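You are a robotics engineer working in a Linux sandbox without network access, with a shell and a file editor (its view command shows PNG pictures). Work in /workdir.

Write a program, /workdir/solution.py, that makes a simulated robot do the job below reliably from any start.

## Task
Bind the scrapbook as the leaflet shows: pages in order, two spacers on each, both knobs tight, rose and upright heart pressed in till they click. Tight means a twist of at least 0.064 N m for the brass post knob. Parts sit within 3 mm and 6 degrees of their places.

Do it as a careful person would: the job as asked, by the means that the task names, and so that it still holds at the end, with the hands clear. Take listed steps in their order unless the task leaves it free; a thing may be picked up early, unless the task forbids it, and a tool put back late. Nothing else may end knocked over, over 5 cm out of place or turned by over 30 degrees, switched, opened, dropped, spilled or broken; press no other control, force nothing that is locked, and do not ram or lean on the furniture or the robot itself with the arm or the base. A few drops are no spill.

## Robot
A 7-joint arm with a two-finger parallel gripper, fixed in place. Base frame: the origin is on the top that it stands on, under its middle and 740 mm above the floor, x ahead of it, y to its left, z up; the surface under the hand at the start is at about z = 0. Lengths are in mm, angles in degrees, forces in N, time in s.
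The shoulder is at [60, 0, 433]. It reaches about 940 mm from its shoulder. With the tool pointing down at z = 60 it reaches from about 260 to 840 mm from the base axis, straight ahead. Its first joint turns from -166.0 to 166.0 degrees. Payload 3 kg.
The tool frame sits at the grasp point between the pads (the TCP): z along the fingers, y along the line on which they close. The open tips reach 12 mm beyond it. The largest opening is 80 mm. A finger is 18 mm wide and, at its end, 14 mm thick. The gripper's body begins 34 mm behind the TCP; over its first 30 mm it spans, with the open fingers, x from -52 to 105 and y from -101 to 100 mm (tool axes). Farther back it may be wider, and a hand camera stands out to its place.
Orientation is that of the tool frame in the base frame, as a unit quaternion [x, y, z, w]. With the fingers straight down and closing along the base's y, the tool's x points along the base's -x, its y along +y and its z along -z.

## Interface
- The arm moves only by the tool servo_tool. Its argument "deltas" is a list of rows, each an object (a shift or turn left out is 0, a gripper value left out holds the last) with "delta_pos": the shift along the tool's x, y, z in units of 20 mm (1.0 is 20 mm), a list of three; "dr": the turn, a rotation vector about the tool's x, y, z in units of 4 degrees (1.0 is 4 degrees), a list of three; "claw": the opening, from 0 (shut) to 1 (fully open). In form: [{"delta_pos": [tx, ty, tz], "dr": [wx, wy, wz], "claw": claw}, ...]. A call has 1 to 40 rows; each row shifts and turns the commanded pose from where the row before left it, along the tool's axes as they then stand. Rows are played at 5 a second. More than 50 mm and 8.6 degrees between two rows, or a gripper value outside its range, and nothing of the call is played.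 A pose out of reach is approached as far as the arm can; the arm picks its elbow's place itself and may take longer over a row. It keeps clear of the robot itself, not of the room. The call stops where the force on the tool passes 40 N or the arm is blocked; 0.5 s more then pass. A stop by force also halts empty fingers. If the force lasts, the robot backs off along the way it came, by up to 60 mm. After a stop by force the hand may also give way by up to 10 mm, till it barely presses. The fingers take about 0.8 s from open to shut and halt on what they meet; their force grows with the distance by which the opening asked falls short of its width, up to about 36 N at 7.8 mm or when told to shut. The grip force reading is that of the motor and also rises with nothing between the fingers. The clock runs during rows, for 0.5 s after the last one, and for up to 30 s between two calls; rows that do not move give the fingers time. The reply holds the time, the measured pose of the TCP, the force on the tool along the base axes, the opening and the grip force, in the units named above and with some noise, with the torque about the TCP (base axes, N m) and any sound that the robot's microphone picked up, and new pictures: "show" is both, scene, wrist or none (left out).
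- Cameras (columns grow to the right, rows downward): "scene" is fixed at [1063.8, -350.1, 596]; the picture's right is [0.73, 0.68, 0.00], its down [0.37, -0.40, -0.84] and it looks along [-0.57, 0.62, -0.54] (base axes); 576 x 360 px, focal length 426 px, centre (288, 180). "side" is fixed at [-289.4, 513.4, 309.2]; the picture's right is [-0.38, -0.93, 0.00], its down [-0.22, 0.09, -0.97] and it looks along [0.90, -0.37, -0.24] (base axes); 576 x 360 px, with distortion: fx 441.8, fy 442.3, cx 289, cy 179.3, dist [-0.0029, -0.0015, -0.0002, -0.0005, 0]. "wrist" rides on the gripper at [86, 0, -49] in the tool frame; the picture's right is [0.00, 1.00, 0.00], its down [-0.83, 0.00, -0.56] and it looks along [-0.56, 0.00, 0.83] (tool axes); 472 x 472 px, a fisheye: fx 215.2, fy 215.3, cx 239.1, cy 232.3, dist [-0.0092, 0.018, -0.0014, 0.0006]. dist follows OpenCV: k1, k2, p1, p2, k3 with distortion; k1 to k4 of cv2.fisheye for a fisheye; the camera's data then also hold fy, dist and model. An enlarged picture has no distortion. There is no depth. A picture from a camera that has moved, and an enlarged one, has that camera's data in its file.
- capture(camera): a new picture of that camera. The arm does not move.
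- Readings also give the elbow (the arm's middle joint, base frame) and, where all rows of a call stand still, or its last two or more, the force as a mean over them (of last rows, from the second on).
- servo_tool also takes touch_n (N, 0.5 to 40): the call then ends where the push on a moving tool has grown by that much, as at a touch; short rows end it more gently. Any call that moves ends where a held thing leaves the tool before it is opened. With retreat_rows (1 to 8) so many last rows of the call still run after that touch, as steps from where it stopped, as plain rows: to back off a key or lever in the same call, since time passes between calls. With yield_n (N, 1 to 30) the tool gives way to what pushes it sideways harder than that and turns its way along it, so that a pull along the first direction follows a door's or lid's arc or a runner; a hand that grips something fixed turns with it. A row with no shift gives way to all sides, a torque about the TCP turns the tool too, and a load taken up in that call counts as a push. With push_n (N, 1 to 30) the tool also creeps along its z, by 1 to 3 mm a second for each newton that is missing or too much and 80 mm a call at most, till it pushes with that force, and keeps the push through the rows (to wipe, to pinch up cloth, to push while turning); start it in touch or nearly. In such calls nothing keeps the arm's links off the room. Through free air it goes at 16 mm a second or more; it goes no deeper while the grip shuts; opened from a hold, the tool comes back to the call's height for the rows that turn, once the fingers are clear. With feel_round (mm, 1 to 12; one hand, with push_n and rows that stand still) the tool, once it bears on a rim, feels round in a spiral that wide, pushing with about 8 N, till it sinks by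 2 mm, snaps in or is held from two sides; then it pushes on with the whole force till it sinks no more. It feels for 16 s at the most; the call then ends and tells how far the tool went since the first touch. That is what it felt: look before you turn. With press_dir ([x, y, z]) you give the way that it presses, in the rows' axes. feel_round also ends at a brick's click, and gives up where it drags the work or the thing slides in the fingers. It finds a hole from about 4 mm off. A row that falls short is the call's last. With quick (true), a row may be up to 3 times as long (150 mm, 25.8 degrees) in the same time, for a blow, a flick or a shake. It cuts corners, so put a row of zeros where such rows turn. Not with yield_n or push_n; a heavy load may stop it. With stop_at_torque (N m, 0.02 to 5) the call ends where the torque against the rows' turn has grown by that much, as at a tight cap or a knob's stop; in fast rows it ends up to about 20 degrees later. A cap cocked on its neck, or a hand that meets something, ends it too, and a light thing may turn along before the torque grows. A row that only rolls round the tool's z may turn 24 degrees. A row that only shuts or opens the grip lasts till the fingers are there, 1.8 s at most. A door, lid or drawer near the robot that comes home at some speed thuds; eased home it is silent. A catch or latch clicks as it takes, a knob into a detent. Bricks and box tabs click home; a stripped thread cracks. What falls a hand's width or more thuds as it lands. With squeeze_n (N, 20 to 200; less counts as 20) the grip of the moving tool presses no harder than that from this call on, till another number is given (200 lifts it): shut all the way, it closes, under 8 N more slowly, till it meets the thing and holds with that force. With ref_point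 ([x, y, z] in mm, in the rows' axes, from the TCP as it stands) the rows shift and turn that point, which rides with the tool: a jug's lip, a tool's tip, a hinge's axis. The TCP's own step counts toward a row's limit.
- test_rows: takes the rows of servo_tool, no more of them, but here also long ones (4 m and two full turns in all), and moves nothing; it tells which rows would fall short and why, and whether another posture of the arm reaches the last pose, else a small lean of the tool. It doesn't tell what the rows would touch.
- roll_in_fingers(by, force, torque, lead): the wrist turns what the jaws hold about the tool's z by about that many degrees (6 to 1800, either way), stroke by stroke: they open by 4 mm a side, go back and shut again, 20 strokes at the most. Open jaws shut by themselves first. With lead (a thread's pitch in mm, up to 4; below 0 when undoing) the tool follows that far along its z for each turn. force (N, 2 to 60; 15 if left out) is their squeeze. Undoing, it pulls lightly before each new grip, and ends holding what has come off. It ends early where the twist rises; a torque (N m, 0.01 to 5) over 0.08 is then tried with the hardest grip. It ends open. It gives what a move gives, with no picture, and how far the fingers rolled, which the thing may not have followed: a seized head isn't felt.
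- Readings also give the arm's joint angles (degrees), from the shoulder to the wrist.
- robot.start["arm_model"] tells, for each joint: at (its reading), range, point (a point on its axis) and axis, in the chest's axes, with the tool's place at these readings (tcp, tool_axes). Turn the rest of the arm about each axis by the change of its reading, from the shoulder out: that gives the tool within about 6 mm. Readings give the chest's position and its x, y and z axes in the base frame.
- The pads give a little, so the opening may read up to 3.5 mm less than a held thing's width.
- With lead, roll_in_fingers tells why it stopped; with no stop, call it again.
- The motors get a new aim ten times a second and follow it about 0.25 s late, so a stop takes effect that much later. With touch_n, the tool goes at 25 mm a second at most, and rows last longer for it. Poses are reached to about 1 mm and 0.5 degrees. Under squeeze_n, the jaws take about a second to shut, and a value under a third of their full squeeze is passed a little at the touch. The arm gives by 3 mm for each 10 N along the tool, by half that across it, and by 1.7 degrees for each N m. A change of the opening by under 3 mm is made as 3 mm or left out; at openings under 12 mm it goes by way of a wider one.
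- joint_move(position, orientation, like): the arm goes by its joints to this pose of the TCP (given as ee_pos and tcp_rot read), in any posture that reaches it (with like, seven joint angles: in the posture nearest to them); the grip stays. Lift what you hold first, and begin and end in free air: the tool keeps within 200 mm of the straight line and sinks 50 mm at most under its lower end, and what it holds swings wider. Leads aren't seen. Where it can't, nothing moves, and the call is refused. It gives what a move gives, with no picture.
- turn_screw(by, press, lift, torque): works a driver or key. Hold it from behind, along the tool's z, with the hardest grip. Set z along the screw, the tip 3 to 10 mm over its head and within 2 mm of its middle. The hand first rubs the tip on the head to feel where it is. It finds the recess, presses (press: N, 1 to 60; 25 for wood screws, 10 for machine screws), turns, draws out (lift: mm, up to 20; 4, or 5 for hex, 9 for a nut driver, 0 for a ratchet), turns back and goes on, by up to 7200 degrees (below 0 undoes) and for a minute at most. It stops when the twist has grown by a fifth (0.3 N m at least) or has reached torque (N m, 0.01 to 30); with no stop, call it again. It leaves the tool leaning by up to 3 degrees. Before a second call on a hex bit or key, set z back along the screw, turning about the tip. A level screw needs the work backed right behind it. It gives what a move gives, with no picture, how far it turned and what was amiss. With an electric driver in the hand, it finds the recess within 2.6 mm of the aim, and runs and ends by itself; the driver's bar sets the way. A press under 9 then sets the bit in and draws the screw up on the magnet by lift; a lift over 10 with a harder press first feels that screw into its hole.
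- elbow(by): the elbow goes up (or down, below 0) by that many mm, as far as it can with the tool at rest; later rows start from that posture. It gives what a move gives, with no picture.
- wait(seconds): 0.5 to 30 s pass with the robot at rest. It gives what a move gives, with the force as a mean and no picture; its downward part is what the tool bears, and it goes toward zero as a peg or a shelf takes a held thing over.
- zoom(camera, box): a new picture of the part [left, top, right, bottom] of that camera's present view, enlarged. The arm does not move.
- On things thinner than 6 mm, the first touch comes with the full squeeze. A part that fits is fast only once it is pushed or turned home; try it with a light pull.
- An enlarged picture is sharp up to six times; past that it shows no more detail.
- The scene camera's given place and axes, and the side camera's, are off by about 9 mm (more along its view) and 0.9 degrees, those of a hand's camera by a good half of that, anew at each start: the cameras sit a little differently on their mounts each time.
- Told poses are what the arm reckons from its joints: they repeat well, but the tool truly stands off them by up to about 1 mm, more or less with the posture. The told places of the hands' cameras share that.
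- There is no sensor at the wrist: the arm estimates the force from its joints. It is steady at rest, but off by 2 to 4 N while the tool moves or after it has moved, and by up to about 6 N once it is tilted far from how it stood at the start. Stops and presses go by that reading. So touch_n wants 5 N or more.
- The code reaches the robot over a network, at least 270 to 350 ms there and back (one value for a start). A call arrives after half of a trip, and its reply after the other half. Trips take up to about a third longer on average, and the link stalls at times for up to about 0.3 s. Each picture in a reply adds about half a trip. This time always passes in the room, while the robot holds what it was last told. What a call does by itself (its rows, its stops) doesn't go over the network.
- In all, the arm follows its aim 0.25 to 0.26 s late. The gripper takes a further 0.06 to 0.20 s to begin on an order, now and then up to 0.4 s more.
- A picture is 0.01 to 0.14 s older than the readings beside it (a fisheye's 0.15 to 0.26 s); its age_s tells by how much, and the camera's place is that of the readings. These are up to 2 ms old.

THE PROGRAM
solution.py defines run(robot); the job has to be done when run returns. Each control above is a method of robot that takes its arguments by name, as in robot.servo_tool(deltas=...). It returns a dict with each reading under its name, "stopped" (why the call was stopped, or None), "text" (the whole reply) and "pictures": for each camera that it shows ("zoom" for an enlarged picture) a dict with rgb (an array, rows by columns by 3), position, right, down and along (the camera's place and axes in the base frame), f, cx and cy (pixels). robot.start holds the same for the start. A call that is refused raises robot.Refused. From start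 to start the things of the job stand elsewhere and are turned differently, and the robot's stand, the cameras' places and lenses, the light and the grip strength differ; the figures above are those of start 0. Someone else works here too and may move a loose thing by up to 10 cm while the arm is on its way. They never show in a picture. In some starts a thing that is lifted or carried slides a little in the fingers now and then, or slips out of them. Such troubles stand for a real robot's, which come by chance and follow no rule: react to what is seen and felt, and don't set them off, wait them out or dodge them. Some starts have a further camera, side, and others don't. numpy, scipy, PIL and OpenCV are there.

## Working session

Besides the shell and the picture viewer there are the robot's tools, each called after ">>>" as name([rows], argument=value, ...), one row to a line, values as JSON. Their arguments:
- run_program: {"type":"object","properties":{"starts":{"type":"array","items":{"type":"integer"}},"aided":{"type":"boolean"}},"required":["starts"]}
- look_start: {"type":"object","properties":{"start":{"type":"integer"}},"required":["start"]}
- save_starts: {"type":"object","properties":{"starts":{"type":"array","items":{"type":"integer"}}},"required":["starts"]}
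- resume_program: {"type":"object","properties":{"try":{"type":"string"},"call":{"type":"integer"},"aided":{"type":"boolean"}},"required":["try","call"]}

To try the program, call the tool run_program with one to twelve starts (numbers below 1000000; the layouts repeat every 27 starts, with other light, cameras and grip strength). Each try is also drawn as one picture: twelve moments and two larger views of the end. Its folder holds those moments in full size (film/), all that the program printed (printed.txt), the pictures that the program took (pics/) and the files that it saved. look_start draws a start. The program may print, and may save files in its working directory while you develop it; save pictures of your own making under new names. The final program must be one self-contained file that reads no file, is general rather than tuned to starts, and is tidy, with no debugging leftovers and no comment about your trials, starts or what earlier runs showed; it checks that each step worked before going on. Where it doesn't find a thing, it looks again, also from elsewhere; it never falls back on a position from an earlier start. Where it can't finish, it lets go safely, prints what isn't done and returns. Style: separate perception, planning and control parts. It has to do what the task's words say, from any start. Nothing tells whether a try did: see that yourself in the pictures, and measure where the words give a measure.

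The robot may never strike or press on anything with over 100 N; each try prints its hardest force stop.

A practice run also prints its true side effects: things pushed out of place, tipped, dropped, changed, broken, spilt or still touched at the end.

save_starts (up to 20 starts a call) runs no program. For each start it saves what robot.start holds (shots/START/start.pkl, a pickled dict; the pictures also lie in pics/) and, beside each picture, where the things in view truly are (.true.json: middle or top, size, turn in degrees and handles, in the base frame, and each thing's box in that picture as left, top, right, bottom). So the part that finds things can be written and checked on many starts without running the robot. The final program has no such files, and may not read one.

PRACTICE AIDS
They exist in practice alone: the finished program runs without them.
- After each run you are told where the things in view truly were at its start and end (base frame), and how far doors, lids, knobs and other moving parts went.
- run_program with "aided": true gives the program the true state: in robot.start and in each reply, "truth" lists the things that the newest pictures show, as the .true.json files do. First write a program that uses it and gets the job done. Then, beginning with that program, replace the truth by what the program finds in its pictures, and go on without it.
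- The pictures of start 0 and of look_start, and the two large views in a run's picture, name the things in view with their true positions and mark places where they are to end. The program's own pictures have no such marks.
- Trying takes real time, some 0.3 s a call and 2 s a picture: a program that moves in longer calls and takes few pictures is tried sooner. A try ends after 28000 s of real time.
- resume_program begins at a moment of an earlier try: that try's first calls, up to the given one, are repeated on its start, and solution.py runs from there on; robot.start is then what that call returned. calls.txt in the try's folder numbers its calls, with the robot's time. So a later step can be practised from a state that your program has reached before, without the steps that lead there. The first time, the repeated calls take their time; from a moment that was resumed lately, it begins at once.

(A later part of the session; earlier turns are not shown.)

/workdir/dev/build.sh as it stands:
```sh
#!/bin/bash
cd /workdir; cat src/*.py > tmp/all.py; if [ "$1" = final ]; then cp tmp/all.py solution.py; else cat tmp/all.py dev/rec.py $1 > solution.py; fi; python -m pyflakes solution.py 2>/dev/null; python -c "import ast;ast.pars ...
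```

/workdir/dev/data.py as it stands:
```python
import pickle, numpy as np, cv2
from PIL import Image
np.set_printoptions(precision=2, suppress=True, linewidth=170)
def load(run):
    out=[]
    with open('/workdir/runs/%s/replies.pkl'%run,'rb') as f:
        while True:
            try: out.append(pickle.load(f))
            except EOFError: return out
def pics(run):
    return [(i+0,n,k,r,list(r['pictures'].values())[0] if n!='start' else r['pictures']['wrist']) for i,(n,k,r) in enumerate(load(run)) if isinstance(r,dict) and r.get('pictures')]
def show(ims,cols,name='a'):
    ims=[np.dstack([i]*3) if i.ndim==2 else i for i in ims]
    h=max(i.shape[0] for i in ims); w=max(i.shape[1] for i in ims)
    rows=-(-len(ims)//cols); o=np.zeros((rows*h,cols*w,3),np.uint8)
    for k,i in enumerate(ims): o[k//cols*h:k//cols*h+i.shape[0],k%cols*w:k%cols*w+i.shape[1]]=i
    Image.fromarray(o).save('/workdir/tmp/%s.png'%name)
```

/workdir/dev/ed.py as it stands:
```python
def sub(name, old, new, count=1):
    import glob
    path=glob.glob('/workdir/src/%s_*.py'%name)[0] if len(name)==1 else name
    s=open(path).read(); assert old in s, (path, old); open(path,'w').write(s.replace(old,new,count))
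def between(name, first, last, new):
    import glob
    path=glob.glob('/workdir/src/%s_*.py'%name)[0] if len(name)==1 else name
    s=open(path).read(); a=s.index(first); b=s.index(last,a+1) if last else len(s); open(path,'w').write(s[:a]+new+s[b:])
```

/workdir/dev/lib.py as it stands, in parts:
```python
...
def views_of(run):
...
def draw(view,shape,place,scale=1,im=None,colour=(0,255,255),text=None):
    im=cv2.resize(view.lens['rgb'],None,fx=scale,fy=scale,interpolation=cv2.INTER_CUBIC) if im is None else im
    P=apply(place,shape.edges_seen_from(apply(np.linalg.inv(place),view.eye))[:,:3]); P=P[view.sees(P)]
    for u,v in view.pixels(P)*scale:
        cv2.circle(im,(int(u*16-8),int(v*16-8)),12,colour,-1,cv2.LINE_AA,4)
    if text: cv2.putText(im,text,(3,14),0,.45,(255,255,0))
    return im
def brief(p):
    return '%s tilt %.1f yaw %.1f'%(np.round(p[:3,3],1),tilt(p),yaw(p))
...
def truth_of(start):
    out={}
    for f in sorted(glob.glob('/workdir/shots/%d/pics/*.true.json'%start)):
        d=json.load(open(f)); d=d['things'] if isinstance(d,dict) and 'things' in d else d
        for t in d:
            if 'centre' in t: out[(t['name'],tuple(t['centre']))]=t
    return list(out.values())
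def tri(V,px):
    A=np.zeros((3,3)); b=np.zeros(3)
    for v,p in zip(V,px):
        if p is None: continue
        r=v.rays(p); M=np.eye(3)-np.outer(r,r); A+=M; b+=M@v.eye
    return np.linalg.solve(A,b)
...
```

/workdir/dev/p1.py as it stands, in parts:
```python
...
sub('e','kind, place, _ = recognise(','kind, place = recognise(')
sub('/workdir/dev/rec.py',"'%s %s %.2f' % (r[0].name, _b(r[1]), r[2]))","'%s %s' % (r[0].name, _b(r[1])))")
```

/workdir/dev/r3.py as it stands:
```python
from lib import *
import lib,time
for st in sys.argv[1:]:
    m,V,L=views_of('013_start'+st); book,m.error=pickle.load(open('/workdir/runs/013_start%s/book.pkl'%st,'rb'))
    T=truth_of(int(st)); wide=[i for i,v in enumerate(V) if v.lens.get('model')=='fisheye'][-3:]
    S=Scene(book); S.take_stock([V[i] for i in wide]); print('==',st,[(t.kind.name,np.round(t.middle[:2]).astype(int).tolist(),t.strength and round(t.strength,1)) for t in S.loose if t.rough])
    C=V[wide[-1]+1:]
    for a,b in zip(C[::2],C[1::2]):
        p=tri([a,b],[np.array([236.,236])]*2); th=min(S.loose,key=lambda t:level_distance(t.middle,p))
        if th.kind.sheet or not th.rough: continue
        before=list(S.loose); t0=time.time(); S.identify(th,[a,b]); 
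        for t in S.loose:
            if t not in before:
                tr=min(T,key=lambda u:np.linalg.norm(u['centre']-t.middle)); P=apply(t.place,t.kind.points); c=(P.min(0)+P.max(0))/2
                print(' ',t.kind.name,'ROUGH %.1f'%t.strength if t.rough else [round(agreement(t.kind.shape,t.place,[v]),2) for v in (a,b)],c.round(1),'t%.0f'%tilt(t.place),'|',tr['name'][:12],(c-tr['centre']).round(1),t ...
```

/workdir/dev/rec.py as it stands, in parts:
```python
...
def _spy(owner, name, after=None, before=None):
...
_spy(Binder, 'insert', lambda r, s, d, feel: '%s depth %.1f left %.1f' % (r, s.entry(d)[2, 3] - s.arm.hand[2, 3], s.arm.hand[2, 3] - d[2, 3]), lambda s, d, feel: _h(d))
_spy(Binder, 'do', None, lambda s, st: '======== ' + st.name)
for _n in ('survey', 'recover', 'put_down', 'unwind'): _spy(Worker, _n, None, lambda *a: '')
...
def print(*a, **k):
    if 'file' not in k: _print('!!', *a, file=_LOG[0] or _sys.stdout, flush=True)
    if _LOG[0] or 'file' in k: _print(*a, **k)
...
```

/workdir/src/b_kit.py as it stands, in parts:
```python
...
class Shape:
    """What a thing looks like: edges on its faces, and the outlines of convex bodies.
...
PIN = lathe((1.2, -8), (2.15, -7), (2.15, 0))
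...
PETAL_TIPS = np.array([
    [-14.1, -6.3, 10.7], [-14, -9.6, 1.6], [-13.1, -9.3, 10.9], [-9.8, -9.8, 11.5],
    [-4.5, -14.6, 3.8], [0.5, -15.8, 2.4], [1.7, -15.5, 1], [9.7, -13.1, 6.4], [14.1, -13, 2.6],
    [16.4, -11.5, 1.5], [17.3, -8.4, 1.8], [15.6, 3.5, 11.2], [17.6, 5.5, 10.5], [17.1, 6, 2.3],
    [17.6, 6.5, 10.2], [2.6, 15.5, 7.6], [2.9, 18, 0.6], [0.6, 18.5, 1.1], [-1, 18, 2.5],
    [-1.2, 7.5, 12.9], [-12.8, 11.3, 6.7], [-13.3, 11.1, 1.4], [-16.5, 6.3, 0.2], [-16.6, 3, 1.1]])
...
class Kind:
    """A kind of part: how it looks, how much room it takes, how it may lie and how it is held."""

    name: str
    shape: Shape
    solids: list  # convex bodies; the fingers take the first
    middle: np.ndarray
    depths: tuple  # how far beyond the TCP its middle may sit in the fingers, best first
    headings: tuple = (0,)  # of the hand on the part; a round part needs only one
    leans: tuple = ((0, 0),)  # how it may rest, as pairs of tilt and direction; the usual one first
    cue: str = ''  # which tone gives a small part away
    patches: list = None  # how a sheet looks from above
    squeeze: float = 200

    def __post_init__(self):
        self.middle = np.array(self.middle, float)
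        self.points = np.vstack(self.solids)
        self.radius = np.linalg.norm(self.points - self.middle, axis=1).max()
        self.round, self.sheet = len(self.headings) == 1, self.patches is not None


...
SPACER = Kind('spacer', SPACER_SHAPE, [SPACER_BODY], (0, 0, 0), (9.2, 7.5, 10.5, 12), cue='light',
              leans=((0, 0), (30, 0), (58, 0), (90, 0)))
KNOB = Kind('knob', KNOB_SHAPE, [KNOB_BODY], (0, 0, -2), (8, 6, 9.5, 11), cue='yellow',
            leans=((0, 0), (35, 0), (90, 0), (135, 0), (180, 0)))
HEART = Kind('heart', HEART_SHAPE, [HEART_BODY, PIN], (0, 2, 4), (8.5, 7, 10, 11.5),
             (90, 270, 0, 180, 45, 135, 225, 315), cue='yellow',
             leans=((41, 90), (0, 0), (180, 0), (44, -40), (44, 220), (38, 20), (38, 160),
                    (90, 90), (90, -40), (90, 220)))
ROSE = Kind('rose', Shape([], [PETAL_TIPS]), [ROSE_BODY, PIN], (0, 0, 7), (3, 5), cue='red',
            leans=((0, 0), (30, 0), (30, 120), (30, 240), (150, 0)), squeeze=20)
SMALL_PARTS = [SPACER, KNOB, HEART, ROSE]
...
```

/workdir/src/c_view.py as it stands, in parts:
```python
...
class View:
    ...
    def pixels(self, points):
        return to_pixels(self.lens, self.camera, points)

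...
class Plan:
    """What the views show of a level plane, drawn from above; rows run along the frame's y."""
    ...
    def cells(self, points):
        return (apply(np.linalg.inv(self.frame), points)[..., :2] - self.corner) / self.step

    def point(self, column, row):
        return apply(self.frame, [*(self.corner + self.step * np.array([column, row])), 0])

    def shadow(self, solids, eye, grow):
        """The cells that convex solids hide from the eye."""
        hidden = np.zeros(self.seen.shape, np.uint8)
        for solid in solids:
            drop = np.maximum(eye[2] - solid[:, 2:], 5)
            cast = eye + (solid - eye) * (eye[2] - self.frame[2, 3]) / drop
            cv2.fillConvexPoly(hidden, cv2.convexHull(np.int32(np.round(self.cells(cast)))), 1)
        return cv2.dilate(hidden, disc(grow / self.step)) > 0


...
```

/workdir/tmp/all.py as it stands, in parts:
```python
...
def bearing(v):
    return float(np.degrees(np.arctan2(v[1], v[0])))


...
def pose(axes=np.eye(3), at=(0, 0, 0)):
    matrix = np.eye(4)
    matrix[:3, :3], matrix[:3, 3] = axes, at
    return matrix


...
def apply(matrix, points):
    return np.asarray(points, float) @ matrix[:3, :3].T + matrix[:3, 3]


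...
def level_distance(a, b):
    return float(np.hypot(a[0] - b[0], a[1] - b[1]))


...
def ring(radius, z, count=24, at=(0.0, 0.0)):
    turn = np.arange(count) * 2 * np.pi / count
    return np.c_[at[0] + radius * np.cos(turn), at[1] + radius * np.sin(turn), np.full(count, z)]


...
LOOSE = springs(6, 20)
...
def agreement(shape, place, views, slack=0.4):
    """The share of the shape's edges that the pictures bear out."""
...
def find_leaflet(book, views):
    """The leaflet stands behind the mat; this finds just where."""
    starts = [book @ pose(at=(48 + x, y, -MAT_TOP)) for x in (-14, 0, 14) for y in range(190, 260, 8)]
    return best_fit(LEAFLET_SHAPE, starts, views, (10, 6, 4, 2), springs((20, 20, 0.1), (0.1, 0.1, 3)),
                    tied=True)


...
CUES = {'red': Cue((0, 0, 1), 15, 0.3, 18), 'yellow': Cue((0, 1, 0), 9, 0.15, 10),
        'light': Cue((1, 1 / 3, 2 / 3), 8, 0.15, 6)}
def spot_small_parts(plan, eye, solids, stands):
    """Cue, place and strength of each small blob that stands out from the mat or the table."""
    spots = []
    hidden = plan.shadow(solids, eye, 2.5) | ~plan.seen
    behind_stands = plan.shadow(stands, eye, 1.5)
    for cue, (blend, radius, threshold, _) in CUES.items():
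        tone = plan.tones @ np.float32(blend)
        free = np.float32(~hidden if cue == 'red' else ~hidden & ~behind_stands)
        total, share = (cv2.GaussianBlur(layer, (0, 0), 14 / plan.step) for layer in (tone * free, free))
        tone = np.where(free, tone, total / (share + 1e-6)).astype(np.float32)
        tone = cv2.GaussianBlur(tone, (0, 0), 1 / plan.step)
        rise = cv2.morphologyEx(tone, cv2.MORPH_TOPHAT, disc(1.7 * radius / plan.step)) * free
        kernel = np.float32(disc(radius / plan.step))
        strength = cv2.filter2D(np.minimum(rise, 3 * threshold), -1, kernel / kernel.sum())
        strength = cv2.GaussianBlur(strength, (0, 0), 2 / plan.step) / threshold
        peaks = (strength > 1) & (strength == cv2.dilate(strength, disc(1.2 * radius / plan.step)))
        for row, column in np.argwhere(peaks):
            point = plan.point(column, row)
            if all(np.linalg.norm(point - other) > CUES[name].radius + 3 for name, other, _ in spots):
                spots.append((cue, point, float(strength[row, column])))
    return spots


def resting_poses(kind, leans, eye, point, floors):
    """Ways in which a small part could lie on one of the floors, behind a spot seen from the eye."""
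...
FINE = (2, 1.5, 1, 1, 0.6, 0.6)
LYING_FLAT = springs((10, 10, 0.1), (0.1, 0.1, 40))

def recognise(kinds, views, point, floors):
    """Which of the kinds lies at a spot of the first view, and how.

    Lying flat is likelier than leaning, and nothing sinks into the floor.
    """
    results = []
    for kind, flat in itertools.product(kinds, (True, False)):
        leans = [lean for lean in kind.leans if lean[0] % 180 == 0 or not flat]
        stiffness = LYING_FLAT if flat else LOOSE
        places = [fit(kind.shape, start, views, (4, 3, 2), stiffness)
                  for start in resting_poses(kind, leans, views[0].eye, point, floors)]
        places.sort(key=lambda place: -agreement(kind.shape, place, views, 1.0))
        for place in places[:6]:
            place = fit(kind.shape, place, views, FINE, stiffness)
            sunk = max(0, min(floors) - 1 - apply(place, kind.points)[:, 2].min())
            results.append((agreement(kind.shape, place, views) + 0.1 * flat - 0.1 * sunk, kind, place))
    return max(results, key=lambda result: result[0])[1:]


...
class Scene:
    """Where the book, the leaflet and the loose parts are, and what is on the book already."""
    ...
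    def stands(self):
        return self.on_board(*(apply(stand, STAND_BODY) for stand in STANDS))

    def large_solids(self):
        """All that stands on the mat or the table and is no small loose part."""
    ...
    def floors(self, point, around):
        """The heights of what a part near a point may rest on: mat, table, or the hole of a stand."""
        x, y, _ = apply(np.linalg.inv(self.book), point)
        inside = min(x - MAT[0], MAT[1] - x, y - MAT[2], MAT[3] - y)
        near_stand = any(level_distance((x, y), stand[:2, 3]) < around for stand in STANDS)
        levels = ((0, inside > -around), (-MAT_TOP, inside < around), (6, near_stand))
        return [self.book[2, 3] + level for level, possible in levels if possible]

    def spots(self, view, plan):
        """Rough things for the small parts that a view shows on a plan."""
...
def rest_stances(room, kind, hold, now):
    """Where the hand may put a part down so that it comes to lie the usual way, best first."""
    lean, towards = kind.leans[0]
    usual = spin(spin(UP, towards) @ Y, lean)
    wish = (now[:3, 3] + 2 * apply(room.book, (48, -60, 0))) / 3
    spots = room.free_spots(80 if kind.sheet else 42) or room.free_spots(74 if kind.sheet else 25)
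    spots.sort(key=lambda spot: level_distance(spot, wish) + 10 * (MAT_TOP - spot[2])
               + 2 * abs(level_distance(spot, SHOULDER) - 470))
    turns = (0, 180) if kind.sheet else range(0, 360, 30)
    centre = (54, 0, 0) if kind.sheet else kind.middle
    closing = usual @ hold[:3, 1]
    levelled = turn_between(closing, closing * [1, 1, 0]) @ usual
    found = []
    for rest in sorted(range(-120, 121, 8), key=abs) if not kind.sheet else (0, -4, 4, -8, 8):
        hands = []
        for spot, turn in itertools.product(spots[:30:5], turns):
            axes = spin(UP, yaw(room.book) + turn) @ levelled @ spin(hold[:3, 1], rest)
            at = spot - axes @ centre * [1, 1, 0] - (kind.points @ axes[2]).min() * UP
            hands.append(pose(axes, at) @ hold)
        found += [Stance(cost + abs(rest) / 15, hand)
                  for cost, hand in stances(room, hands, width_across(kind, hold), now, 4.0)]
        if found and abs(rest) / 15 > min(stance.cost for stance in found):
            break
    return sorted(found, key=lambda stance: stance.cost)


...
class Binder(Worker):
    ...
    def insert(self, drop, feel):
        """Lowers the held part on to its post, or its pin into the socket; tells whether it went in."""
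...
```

```bash
cd /workdir; cat > dev/r4.py <<'E'
from lib import *
def pair(st,pt):
    m,V,L=views_of('013_start%d'%st); book,m.error=pickle.load(open('/workdir/runs/013_start%d/book.pkl'%st,'rb'))
    wide=[i for i,v in enumerate(V) if v.lens.get('model')=='fisheye'][-3:]
    C=V[wide[-1]+1:]
    return Scene(book),min(zip(C[::2],C[1::2]),key=lambda ab:level_distance(tri(ab,[np.array([236.,236])]*2),pt))
if __name__=='__main__':
  ims=[]
  for st,pt,kinds in ((9,(665.6,271.7,22.6),[HEART]),(3,(403.3,292.5,6.2),[SPACER]),(2,(478.6,20.4,28),[ROSE]),(9,(609.5,212.6,24),[ROSE])):
    S,ab=pair(st,pt); pt=np.array(pt)
    k,p=recognise(kinds,ab,pt,S.floors(pt,10)); print(k.name,brief(p),[agreement(k.shape,p,[v]) for v in ab])
    for v in ab:
        if k is ROSE:
            im=v.lens['rgb'].copy()
            for u,w in v.pixels(apply(p,PETAL_TIPS)): cv2.circle(im,(int(u),int(w)),2,(0,255,255),-1)
        else: im=draw(v,k.shape,p)
        ims.append(im[60:410,60:410])
  show(ims,4)
E
python dev/r4.py
```

```text
heart [667.  268.2  16.8] tilt 46.9 yaw 20.5 [0.7149532395025322, 0.5284417924414601]
spacer [403.8 294.8   4.2] tilt 0.0 yaw 2.9 [0.2610271912599297, 0.23428710392159063]
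rose [478.6  20.4  25.1] tilt 0.1 yaw -136.0 [0.620717091090695, 0.5246259574758444]
rose [606.8 214.7  20. ] tilt 37.7 yaw -60.4 [0.8386263130354784, 0.49085564544099136]
```

View /workdir/tmp/a.png

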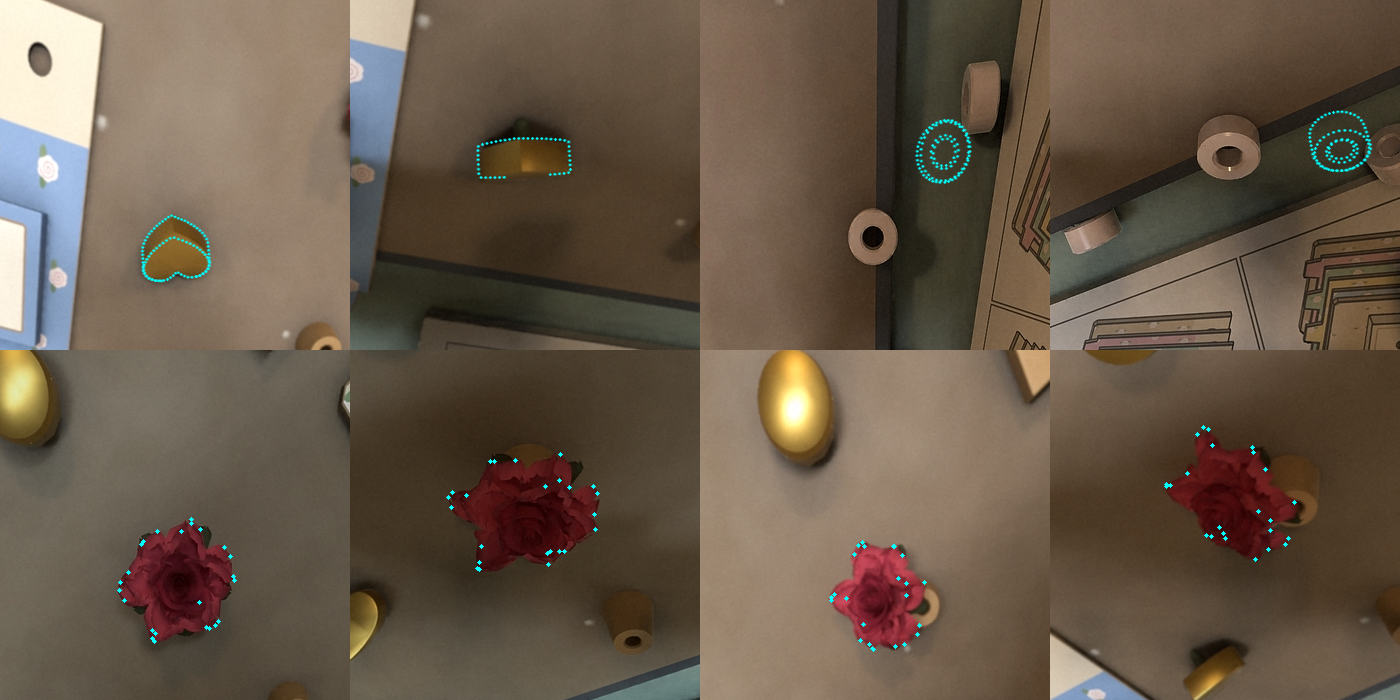

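```bash
cd /workdir; cat > dev/r5.py <<'E'
from r4 import *
ims=[]
for st,pt in ((3,(427,273,17)),(9,(322,300,17)),(2,(398,119,21)),(9,(666,271,21))):
    m,V,L=views_of('013_start%d'%st); S,ab=pair(st,pt); m.error=ab[0].mount.error
    wide=[v for v in V if v.lens.get('model')=='fisheye'][-3:]
    S.leaflet,sc=find_leaflet(S.book,wide); print(brief(np.linalg.inv(S.book)@S.leaflet),sc)
    plan=Plan(ab[:1],pose(at=pt),(-70,70),(-70,70),1)
    im=rgb(plan.tones); h=plan.shadow(S.large_solids(),ab[0].eye,2.5)|~plan.seen; im[h]=im[h]*[1,.8,1.2]
    im=cv2.resize(im,None,fx=3,fy=3)
    for cue,p,s in spot_small_parts(plan,ab[0].eye,S.large_solids(),S.stands()):
        c=(plan.cells(p)*3+1).astype(int); cv2.circle(im,tuple(c.tolist()),3,(255,255,0),-1); cv2.putText(im,'%s %.1f'%(cue,s),tuple((c+5).tolist()),0,.4,(255,255,0))
    ims.append(im)
show(ims,2)
E
python dev/r5.py
```

```text
[ 48.4 216.1 -10.9] tilt 0.1 yaw -0.1 0.9080834183416522
[ 48.6 216.  -10.9] tilt 0.1 yaw 0.0 0.8712788973660368
[ 48.5 215.5 -10.9] tilt 0.1 yaw 0.1 0.9172773502266444
[ 48.6 216.  -10.9] tilt 0.1 yaw 0.0 0.8712788973660368
```

View /workdir/tmp/a.png

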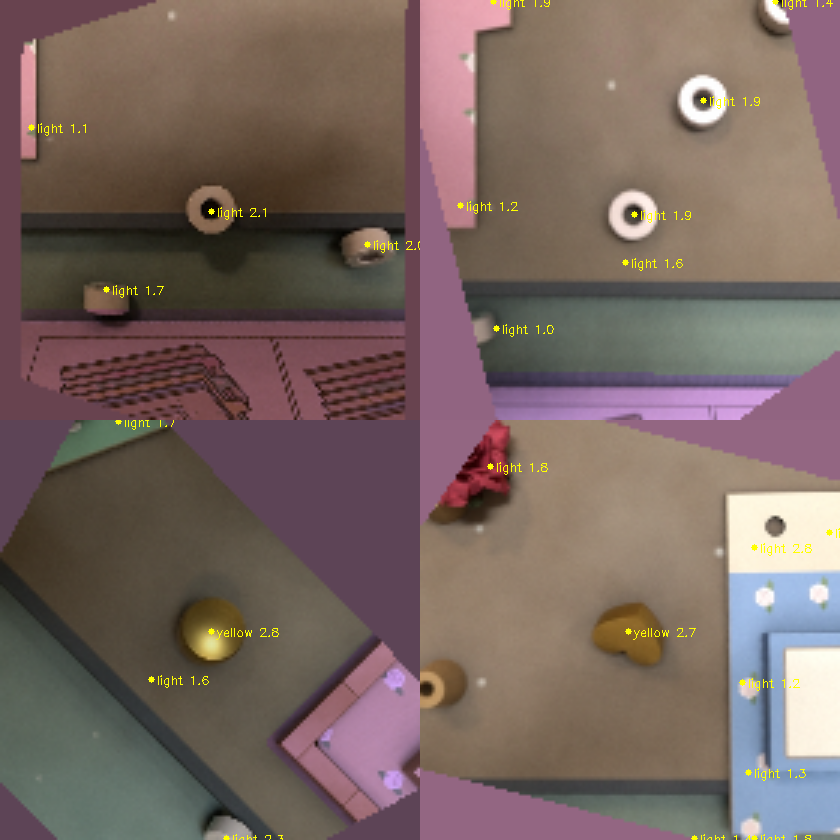

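```bash
cd /workdir; cat > dev/p2.py <<'E'
from ed import *
sub('e','''            point = plan.point(column, row)
            if all(np.linalg.norm(point - other) > CUES[name].radius + 3 for name, other, _ in spots):
                spots.append((cue, point, float(strength[row, column])))
''','''            point = plan.point(column, row)
            inner, outer = (np.percentile(tone[plan.around(point, share * radius)], 70)
                            for share in (0.7, 1.7))
            new = all(np.linalg.norm(point - other) > CUES[name].radius + 3 for name, other, _ in spots)
            if new and inner - outer > 0.4 * threshold:
                spots.append((cue, point, float(strength[row, column])))
''')
sub('c','''    def shadow(self''','''    def around(self, point, radius):
        """Rows and columns of the cells on a circle."""
        cells = np.round(self.cells(point + ring(radius, 0))).astype(int)
        return tuple(np.clip(cells[:, ::-1], 0, np.subtract(self.seen.shape, 1)).T)

    def shadow(self''')
E
python dev/p2.py; cat > dev/r6.py <<'E'
from r4 import *
import lib
S,ab=pair(3,(427,273,17)); print(ab[0].eye,ab[1].eye)
m,V,L=views_of('013_start3'); m.error=ab[0].mount.error
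S.leaflet,sc=find_leaflet(S.book,[v for v in V if v.lens.get('model')=='fisheye'][-3:])
plan=Plan(ab[:1],pose(at=(428,273,17)),(-70,70),(-70,70),1)
for t in S.spots(ab[0],plan): print(t.kind.name,t.middle,t.strength)
S,ab=pair(9,(666,271,21)); plan=Plan(ab[:1],pose(at=(666,271,21)),(-70,70),(-70,70),1)
t=S.spots(ab[0],plan)[0]; print(t.kind.name,t.middle,S.floors(t.middle,10))
for k in (KNOB,HEART):
    k,p=recognise([k],ab,t.middle,S.floors(t.middle,10)); print(k.name,brief(p),[agreement(k.shape,p,[v]) for v in ab],apply(p,k.points)[:,2].min())
E
python dev/r6.py; cat dev/t3.py | head -40
```

```text
[409.56 271.8  159.95] [381.33 191.71 118.96]
spacer [367.06 245.04  17.19] 1.1194145679473877
spacer [426.98 273.    17.19] 2.064575672149658
spacer [484.25 284.92   6.19] 1.9554070234298706
spacer [390.67 301.06   6.19] 1.7395286560058594
knob [665.   271.    20.93] [np.float64(10.93164836926661)]
knob [665.5 272.6  18.3] tilt 180.0 yaw -174.5 [0.42829083946769936, 0.23583373175763625] 11.01587148926339
heart [667.  268.2  16.8] tilt 46.9 yaw 20.5 [0.7152251371189626, 0.5287543032629456] 9.017230883088988
from lib import *
import collections,re,math
D=sum([pickle.load(open('/workdir/runs/012_start%d/reach.pkl'%s,'rb')) for s in (0,2,5)],[])
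c=collections.Counter(re.sub(r'[-\d.]+','N',t)[:260] for _,_,t in D)
for k,v in c.most_common(8): print(v,k.replace('\n',' / '))
def reach(hand):
    w,f=wrist_of(hand),hand[:3,2]; l=w@f; return np.hypot(l,np.sqrt(w@w-l*l)-88)
def ik(hand):
    W,z=wrist_of(hand),hand[:3,2]; u=unit(W-(W@z)*z)
    for _ in range(4):
        C=W-88*u; d=np.linalg.norm(C)
        a=math.acos(np.clip((392.8**2+d*d-326.6**2)/(2*392.8*d),-1,1))+np.radians(12.1)
        e=math.asin(C[2]/d)-a; f=np.r_[unit(C[:2])*math.cos(e),math.sin(e)]
        u=unit(f-(f@z)*z)
    tw=(-np.degrees(math.atan2(np.cross(u,hand[:3,0])@z,u@hand[:3,0]))-47)%360+47
    return d,tw,90-angle(f,z)
rows=np.array([(reach(g),*ik(g),twist_of(g),'every row' in t,pitch_of(g),level_distance(g[:3,3],SHOULDER)) for g,n,t in D])
im=np.full((500,1600,3),255,np.uint8)
def plot(x0,sel,xs,ys,xr,yr,title):
    for x,y,ok in zip(xs[sel],ys[sel],rows[sel,5]):
        cv2.circle(im,(int(x0+20+(x-xr[0])/(xr[1]-xr[0])*360),int(480-(y-yr[0])/(yr[1]-yr[0])*460)),2,(0,160,0) if ok else (255,0,0),-1)
    for v in np.linspace(*xr,5): cv2.putText(im,'%d'%v,(int(x0+10+(v-xr[0])/(xr[1]-xr[0])*360),497),0,.35,(0,0,0))
    for v in np.linspace(*yr,9): cv2.putText(im,'%d'%v,(x0,int(483-(v-yr[0])/(yr[1]-yr[0])*460)),0,.35,(0,0,0))
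    cv2.putText(im,title,(x0+60,12),0,.45,(0,0,0))
m=np.arange(len(D))%330%3
f=lambda t:(t+130)%360-130
plot(0,m==0,rows[:,0],f(rows[:,4]),(640,760),(-130,230),'far: best reach / old twist')
plot(400,m==0,rows[:,1],f(rows[:,2]),(640,760),(-130,230),'far: ik reach / ik twist')
plot(800,m==2,f(rows[:,4]),f(rows[:,2]),(0,100),(-40,120),'mid: old twist / ik twist')
plot(1200,m==1,rows[:,1],f(rows[:,2]),(160,400),(-130,230),'near: ik reach / ik twist')
show([im],1)
```

```bash
cd /workdir; grep -il heart shots/*/pics/*.true.json | wc -l; python - <<'E'
import sys; sys.path.insert(0,'/workdir/dev')
from lib import *
for s in range(20):
    try: print(s,[(t['name'],t['centre'],t['size'],t['yaw'],t['tilt']) for t in truth_of(s) if 'heart' in t['name']])
    except Exception as e: print(e)
E
cat > dev/r7.py <<'E'
from r4 import *
ims=[]
for st,pt in ((9,(666,271,21)),(2,(437,-44,21)),(3,(756,212,21))):
    S,ab=pair(st,pt); pt=np.array(pt,float)
    k,p=recognise([HEART],ab,pt,S.floors(pt,10)); print(k.name,brief(p),[agreement(k.shape,p,[v]) for v in ab],apply(p,k.points)[:,2].min(),bearing(p[2,:2]))
    for v in ab:
        im=np.clip((cv2.resize(v.lens['rgb'],None,fx=3,fy=3,interpolation=cv2.INTER_CUBIC)/255.)**0.55*290,0,255).astype(np.uint8)
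        im=draw(v,k.shape,p,3,im); im=draw(v,Shape([],[PIN]),p,3,im,(255,0,255))
        c=(v.pixels(p[:3,3])*3).astype(int); ims.append(im[c[1]-200:c[1]+200,c[0]-200:c[0]+200])
show(ims[::2]+ims[1::2],3)
E
python dev/r7.py
```

```text
3
0 []
1 []
2 []
3 []
4 []
5 []
6 []
7 []
8 []
9 []
10 []
11 []
12 [('heart charm', [503.0, -41.0, 18.0], [24.0, 21.0, 16.0], 6.0, 42)]
13 []
14 []
15 []
16 []
17 []
18 []
19 []
heart [667.  268.2  16.7] tilt 46.9 yaw 20.5 [0.7160037237656158, 0.5250537944227807] 8.98293073799844 -93.2464266646155
heart [439.7 -48.7  17.4] tilt 44.9 yaw 26.9 [0.8432438680255395, 0.6598242063452617] 9.994525217873598 -87.6860260176665
heart [757.4 215.7  16.8] tilt 42.8 yaw 170.9 [0.803589892159123, 0.6653263850322128] 9.394945745074299 -84.31465827205288
```

View /workdir/tmp/a.png

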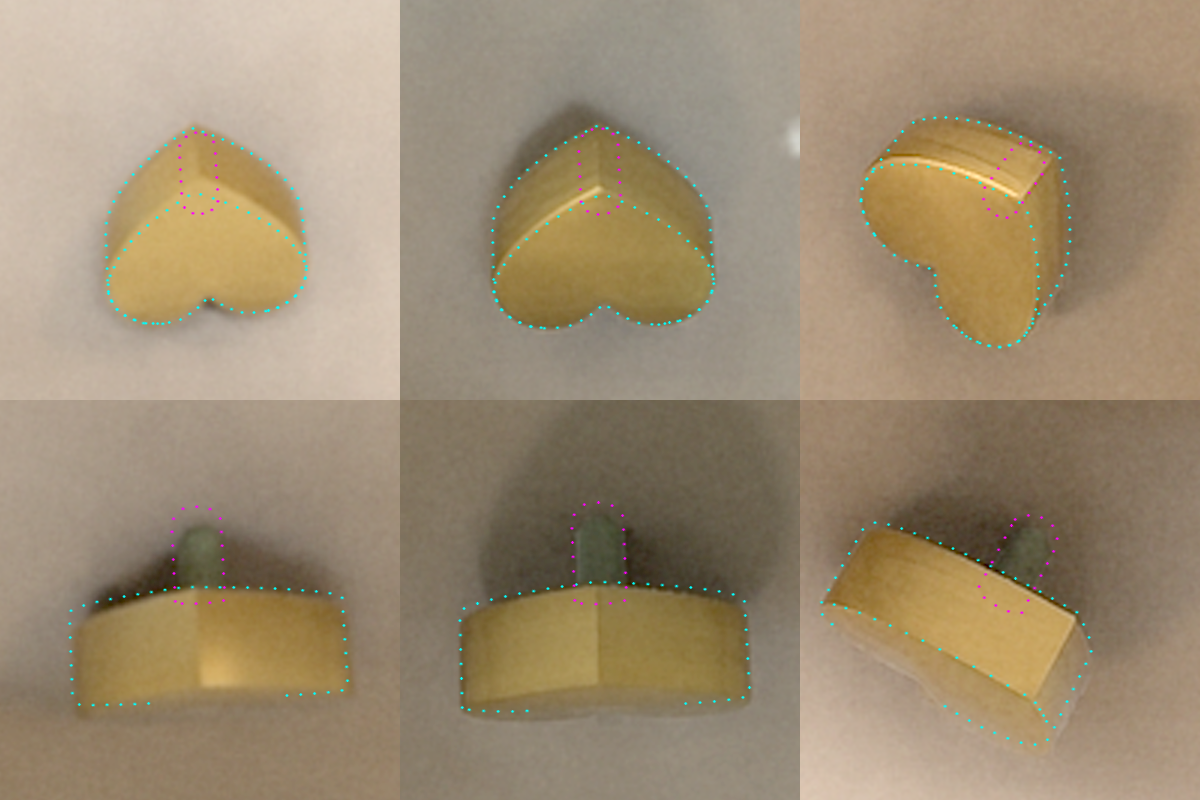

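```bash
cd /workdir; cat > dev/p3.py <<'E'
from ed import *
sub('b',"""    leans: tuple = ((0, 0),)  # how it may rest, as pairs of tilt and direction; the usual one first
""","""    rests: tuple = ((0, 0),)  # how it rests by itself, as tilt and direction; the usual way first
    leans: tuple = ()  # how else it may be found, propped on something
""")
sub('b',"leans=((0, 0), (30, 0), (58, 0), (90, 0)))","rests=((0, 0), (90, 0)), leans=((30, 0), (58, 0)))")
sub('b',"leans=((0, 0), (35, 0), (90, 0), (135, 0), (180, 0)))","rests=((0, 0), (180, 0), (90, 0)), leans=((35, 0), (135, 0)))")
sub('b',"""leans=((41, 90), (0, 0), (180, 0), (44, -40), (44, 220), (38, 20), (38, 160),
                    (90, 90), (90, -40), (90, 220)))""","""rests=((41.5, 90), (0, 0), (180, 0), (90, 90)),
             leans=((44, -40), (44, 220), (38, 20), (38, 160), (90, -40), (90, 220)))""")
sub('b',"leans=((0, 0), (30, 0), (30, 120), (30, 240), (150, 0)), squeeze=20)","leans=((30, 0), (30, 120), (30, 240), (150, 0)), squeeze=20)")
sub('f',"kind.leans[0]","kind.rests[0]")
sub('e',"LYING_FLAT = springs","AT_REST = springs")
sub('e',"Lying flat is likelier than leaning","Resting by itself is likelier than leaning")
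sub('e','''    for kind, flat in itertools.product(kinds, (True, False)):
        leans = [lean for lean in kind.leans if lean[0] % 180 == 0 or not flat]
        stiffness = LYING_FLAT if flat else LOOSE
''','''    for kind, resting in itertools.product(kinds, (True, False)):
        leans, stiffness = (kind.rests, AT_REST) if resting else (kind.rests + kind.leans, LOOSE)
''')
sub('e',"+ 0.1 * flat - 0.1 * sunk, kind, place))","+ (resting - sunk) / 10, kind, place))")
E
python dev/p3.py; python dev/r7.py; python dev/r3.py 2 3 > tmp/o1 & python dev/r3.py 9 > tmp/o2; wait; cat tmp/o1 tmp/o2 | grep -v "^==" | grep -v " t0 | pearl spacer .* 0 "
```

```text
heart [666.5 268.1  17.7] tilt 41.6 yaw 17.8 [0.6159944418632493, 0.5072131041764043] 10.902269269443714 -90.00745213376244
heart [439.7 -48.7  18. ] tilt 41.6 yaw 26.1 [0.730702579790428, 0.6676014421445833] 11.131424942660416 -90.02243146682476
heart [757.2 216.   17.7] tilt 41.6 yaw 171.4 [0.7068901498973926, 0.5857289390191969] 10.898411000814793 -89.91986120881361
  spacer [0.8, 0.7] [406.9 190.9   8.3] t59 | pearl spacer [-0.1  0.9  0.3] 59 1s
  knob [0.72, 0.65] [398.3 119.   18.7] t0 | brass post k [ 0.3  1.  -0.3] 0 3s
  knob [0.65, 0.65] [432.6  65.7  18.6] t0 | brass post k [-0.4  0.7 -0.4] 0 3s
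  heart [0.73, 0.67] [437.2 -44.7  21. ] t42 | red paper ro [-41.8 -62.7  -7. ] 0 3s
  rose [0.62, 0.52] [478.6  20.4  28.6] t0 | red paper ro [-0.4  2.4  0.6] 0 1s
  knob [0.83, 0.57] [681.   29.8  19.1] t0 | brass post k [ 0.  -1.2  0.1] 0 4s
  knob [0.81, 0.58] [697.9 109.1  19.1] t0 | brass post k [-0.1 -0.9  0.1] 0 4s
  heart [0.71, 0.59] [756.4 212.9  20.7] t42 | red paper ro [79.4 32.9 -1.3] 25 4s
  rose [0.78, 0.88] [676.8 178.3  23.9] t23 | red paper ro [-0.2 -1.7  1.9] 25 1s
  spacer [0.88, 0.76] [483.  285.7   8.5] t58 | pearl spacer [-0.  -0.3  0.5] 58 2s
  knob [0.79, 0.59] [598.6 160.   18.9] t0 | brass post k [ 0.6  0.  -0.1] 0 4s
  knob [0.69, 0.53] [822.2 225.   10.1] t27 | brass post k [ 0.2 -0.  -0.9] 27 4s
  rose [0.84, 0.49] [609.5 212.6  24.4] t38 | red paper ro [ 0.5 -1.4  2.4] 34 1s
  heart [0.62, 0.5] [664.8 271.7  20.7] t42 | blue album p [-79.2 -16.3   4.7] 0 4s
  spacer [0.74, 0.62] [264.6 342.1   7.5] t90 | pearl spacer [0.6 0.1 0.5] 90 1s
```

View /workdir/tmp/a.png

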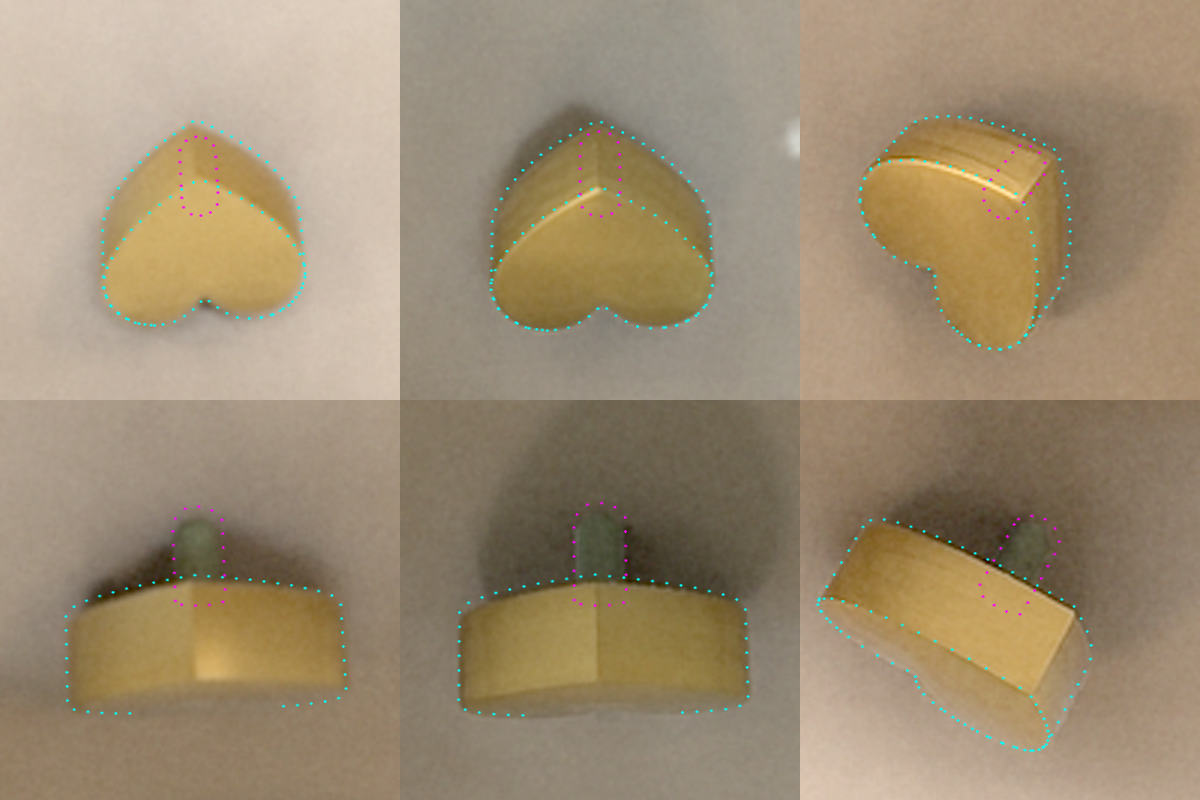

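```bash
cd /workdir; head -12 runs/013_start2/calls.txt | cut -c1-150; grep -m8 "  #" runs/013_start2/log.txt | cut -c1-100
python - <<'E'
import sys; sys.path.insert(0,'/workdir/dev')
from ed import *
sub('/workdir/dev/rec.py',"_spy(Binder, 'do', None, lambda s, st: '======== ' + st.name)","""def _snap(s, st):
    pack = lambda T: [(t.kind.name, t.place, t.strength, t.tries) for t in T]
    n = s.arm.robot._n
    _pickle.dump(dict(step=st.name, book=s.scene.book, leaflet=s.scene.leaflet, loose=pack(s.scene.loose), built=pack(s.scene.built), error=s.arm.mount.error, aim=s.arm.aim, offset=s.arm.offset, lens=s.arm.mount.lens, surveys=s.surveys), open('state_%d.pkl' % n, 'wb'))
    return '======== %s (call %d)' % (st.name, n)
_spy(Binder, 'do', None, _snap)""")
E
dev/build.sh
```

```text
1 2.9 s servo_tool
2 3.2 s capture
3 7.2 s zoom
4 9.1 s test_rows
5 13.1 s servo_tool
6 13.4 s zoom
7 15.4 s test_rows
8 18.0 s servo_tool
9 18.4 s zoom
10 19.0 s test_rows
11 21.6 s servo_tool
12 22.0 s zoom
  #1 w2 go deltas=11 t2.9 ; [252.8, 365.9, 452.0] ; F[-0.3, 1.0, 0.5] ; w80.0 ; q[63.9, -4.5, -1.7, 
  #2 w4 capture  taken
  #3 w13 zoom box=[63, 159, 182, 279] 2.57 times; it has an f, cx and cy of its own
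  #4 w16 test_rows deltas=15 every row is in reach
  #5 w19 go deltas=16 t13.1 ; [537.3, 165.4, 137.3] ; F[0.7, 0.3, 0.2] ; mean force: [0.91, -0.25, 0
  #6 w21 zoom box=[140, 79, 339, 278] 1.78 times; it has an f, cx and cy of its own
  #7 w24 test_rows deltas=8 every row is in reach
  #8 w27 go deltas=9 t18.0 ; [580.2, 187.9, 143.0] ; F[-0.1, -2.0, 0.4] ; mean force: [0.14, -1.83, 
1832 solution.py
```

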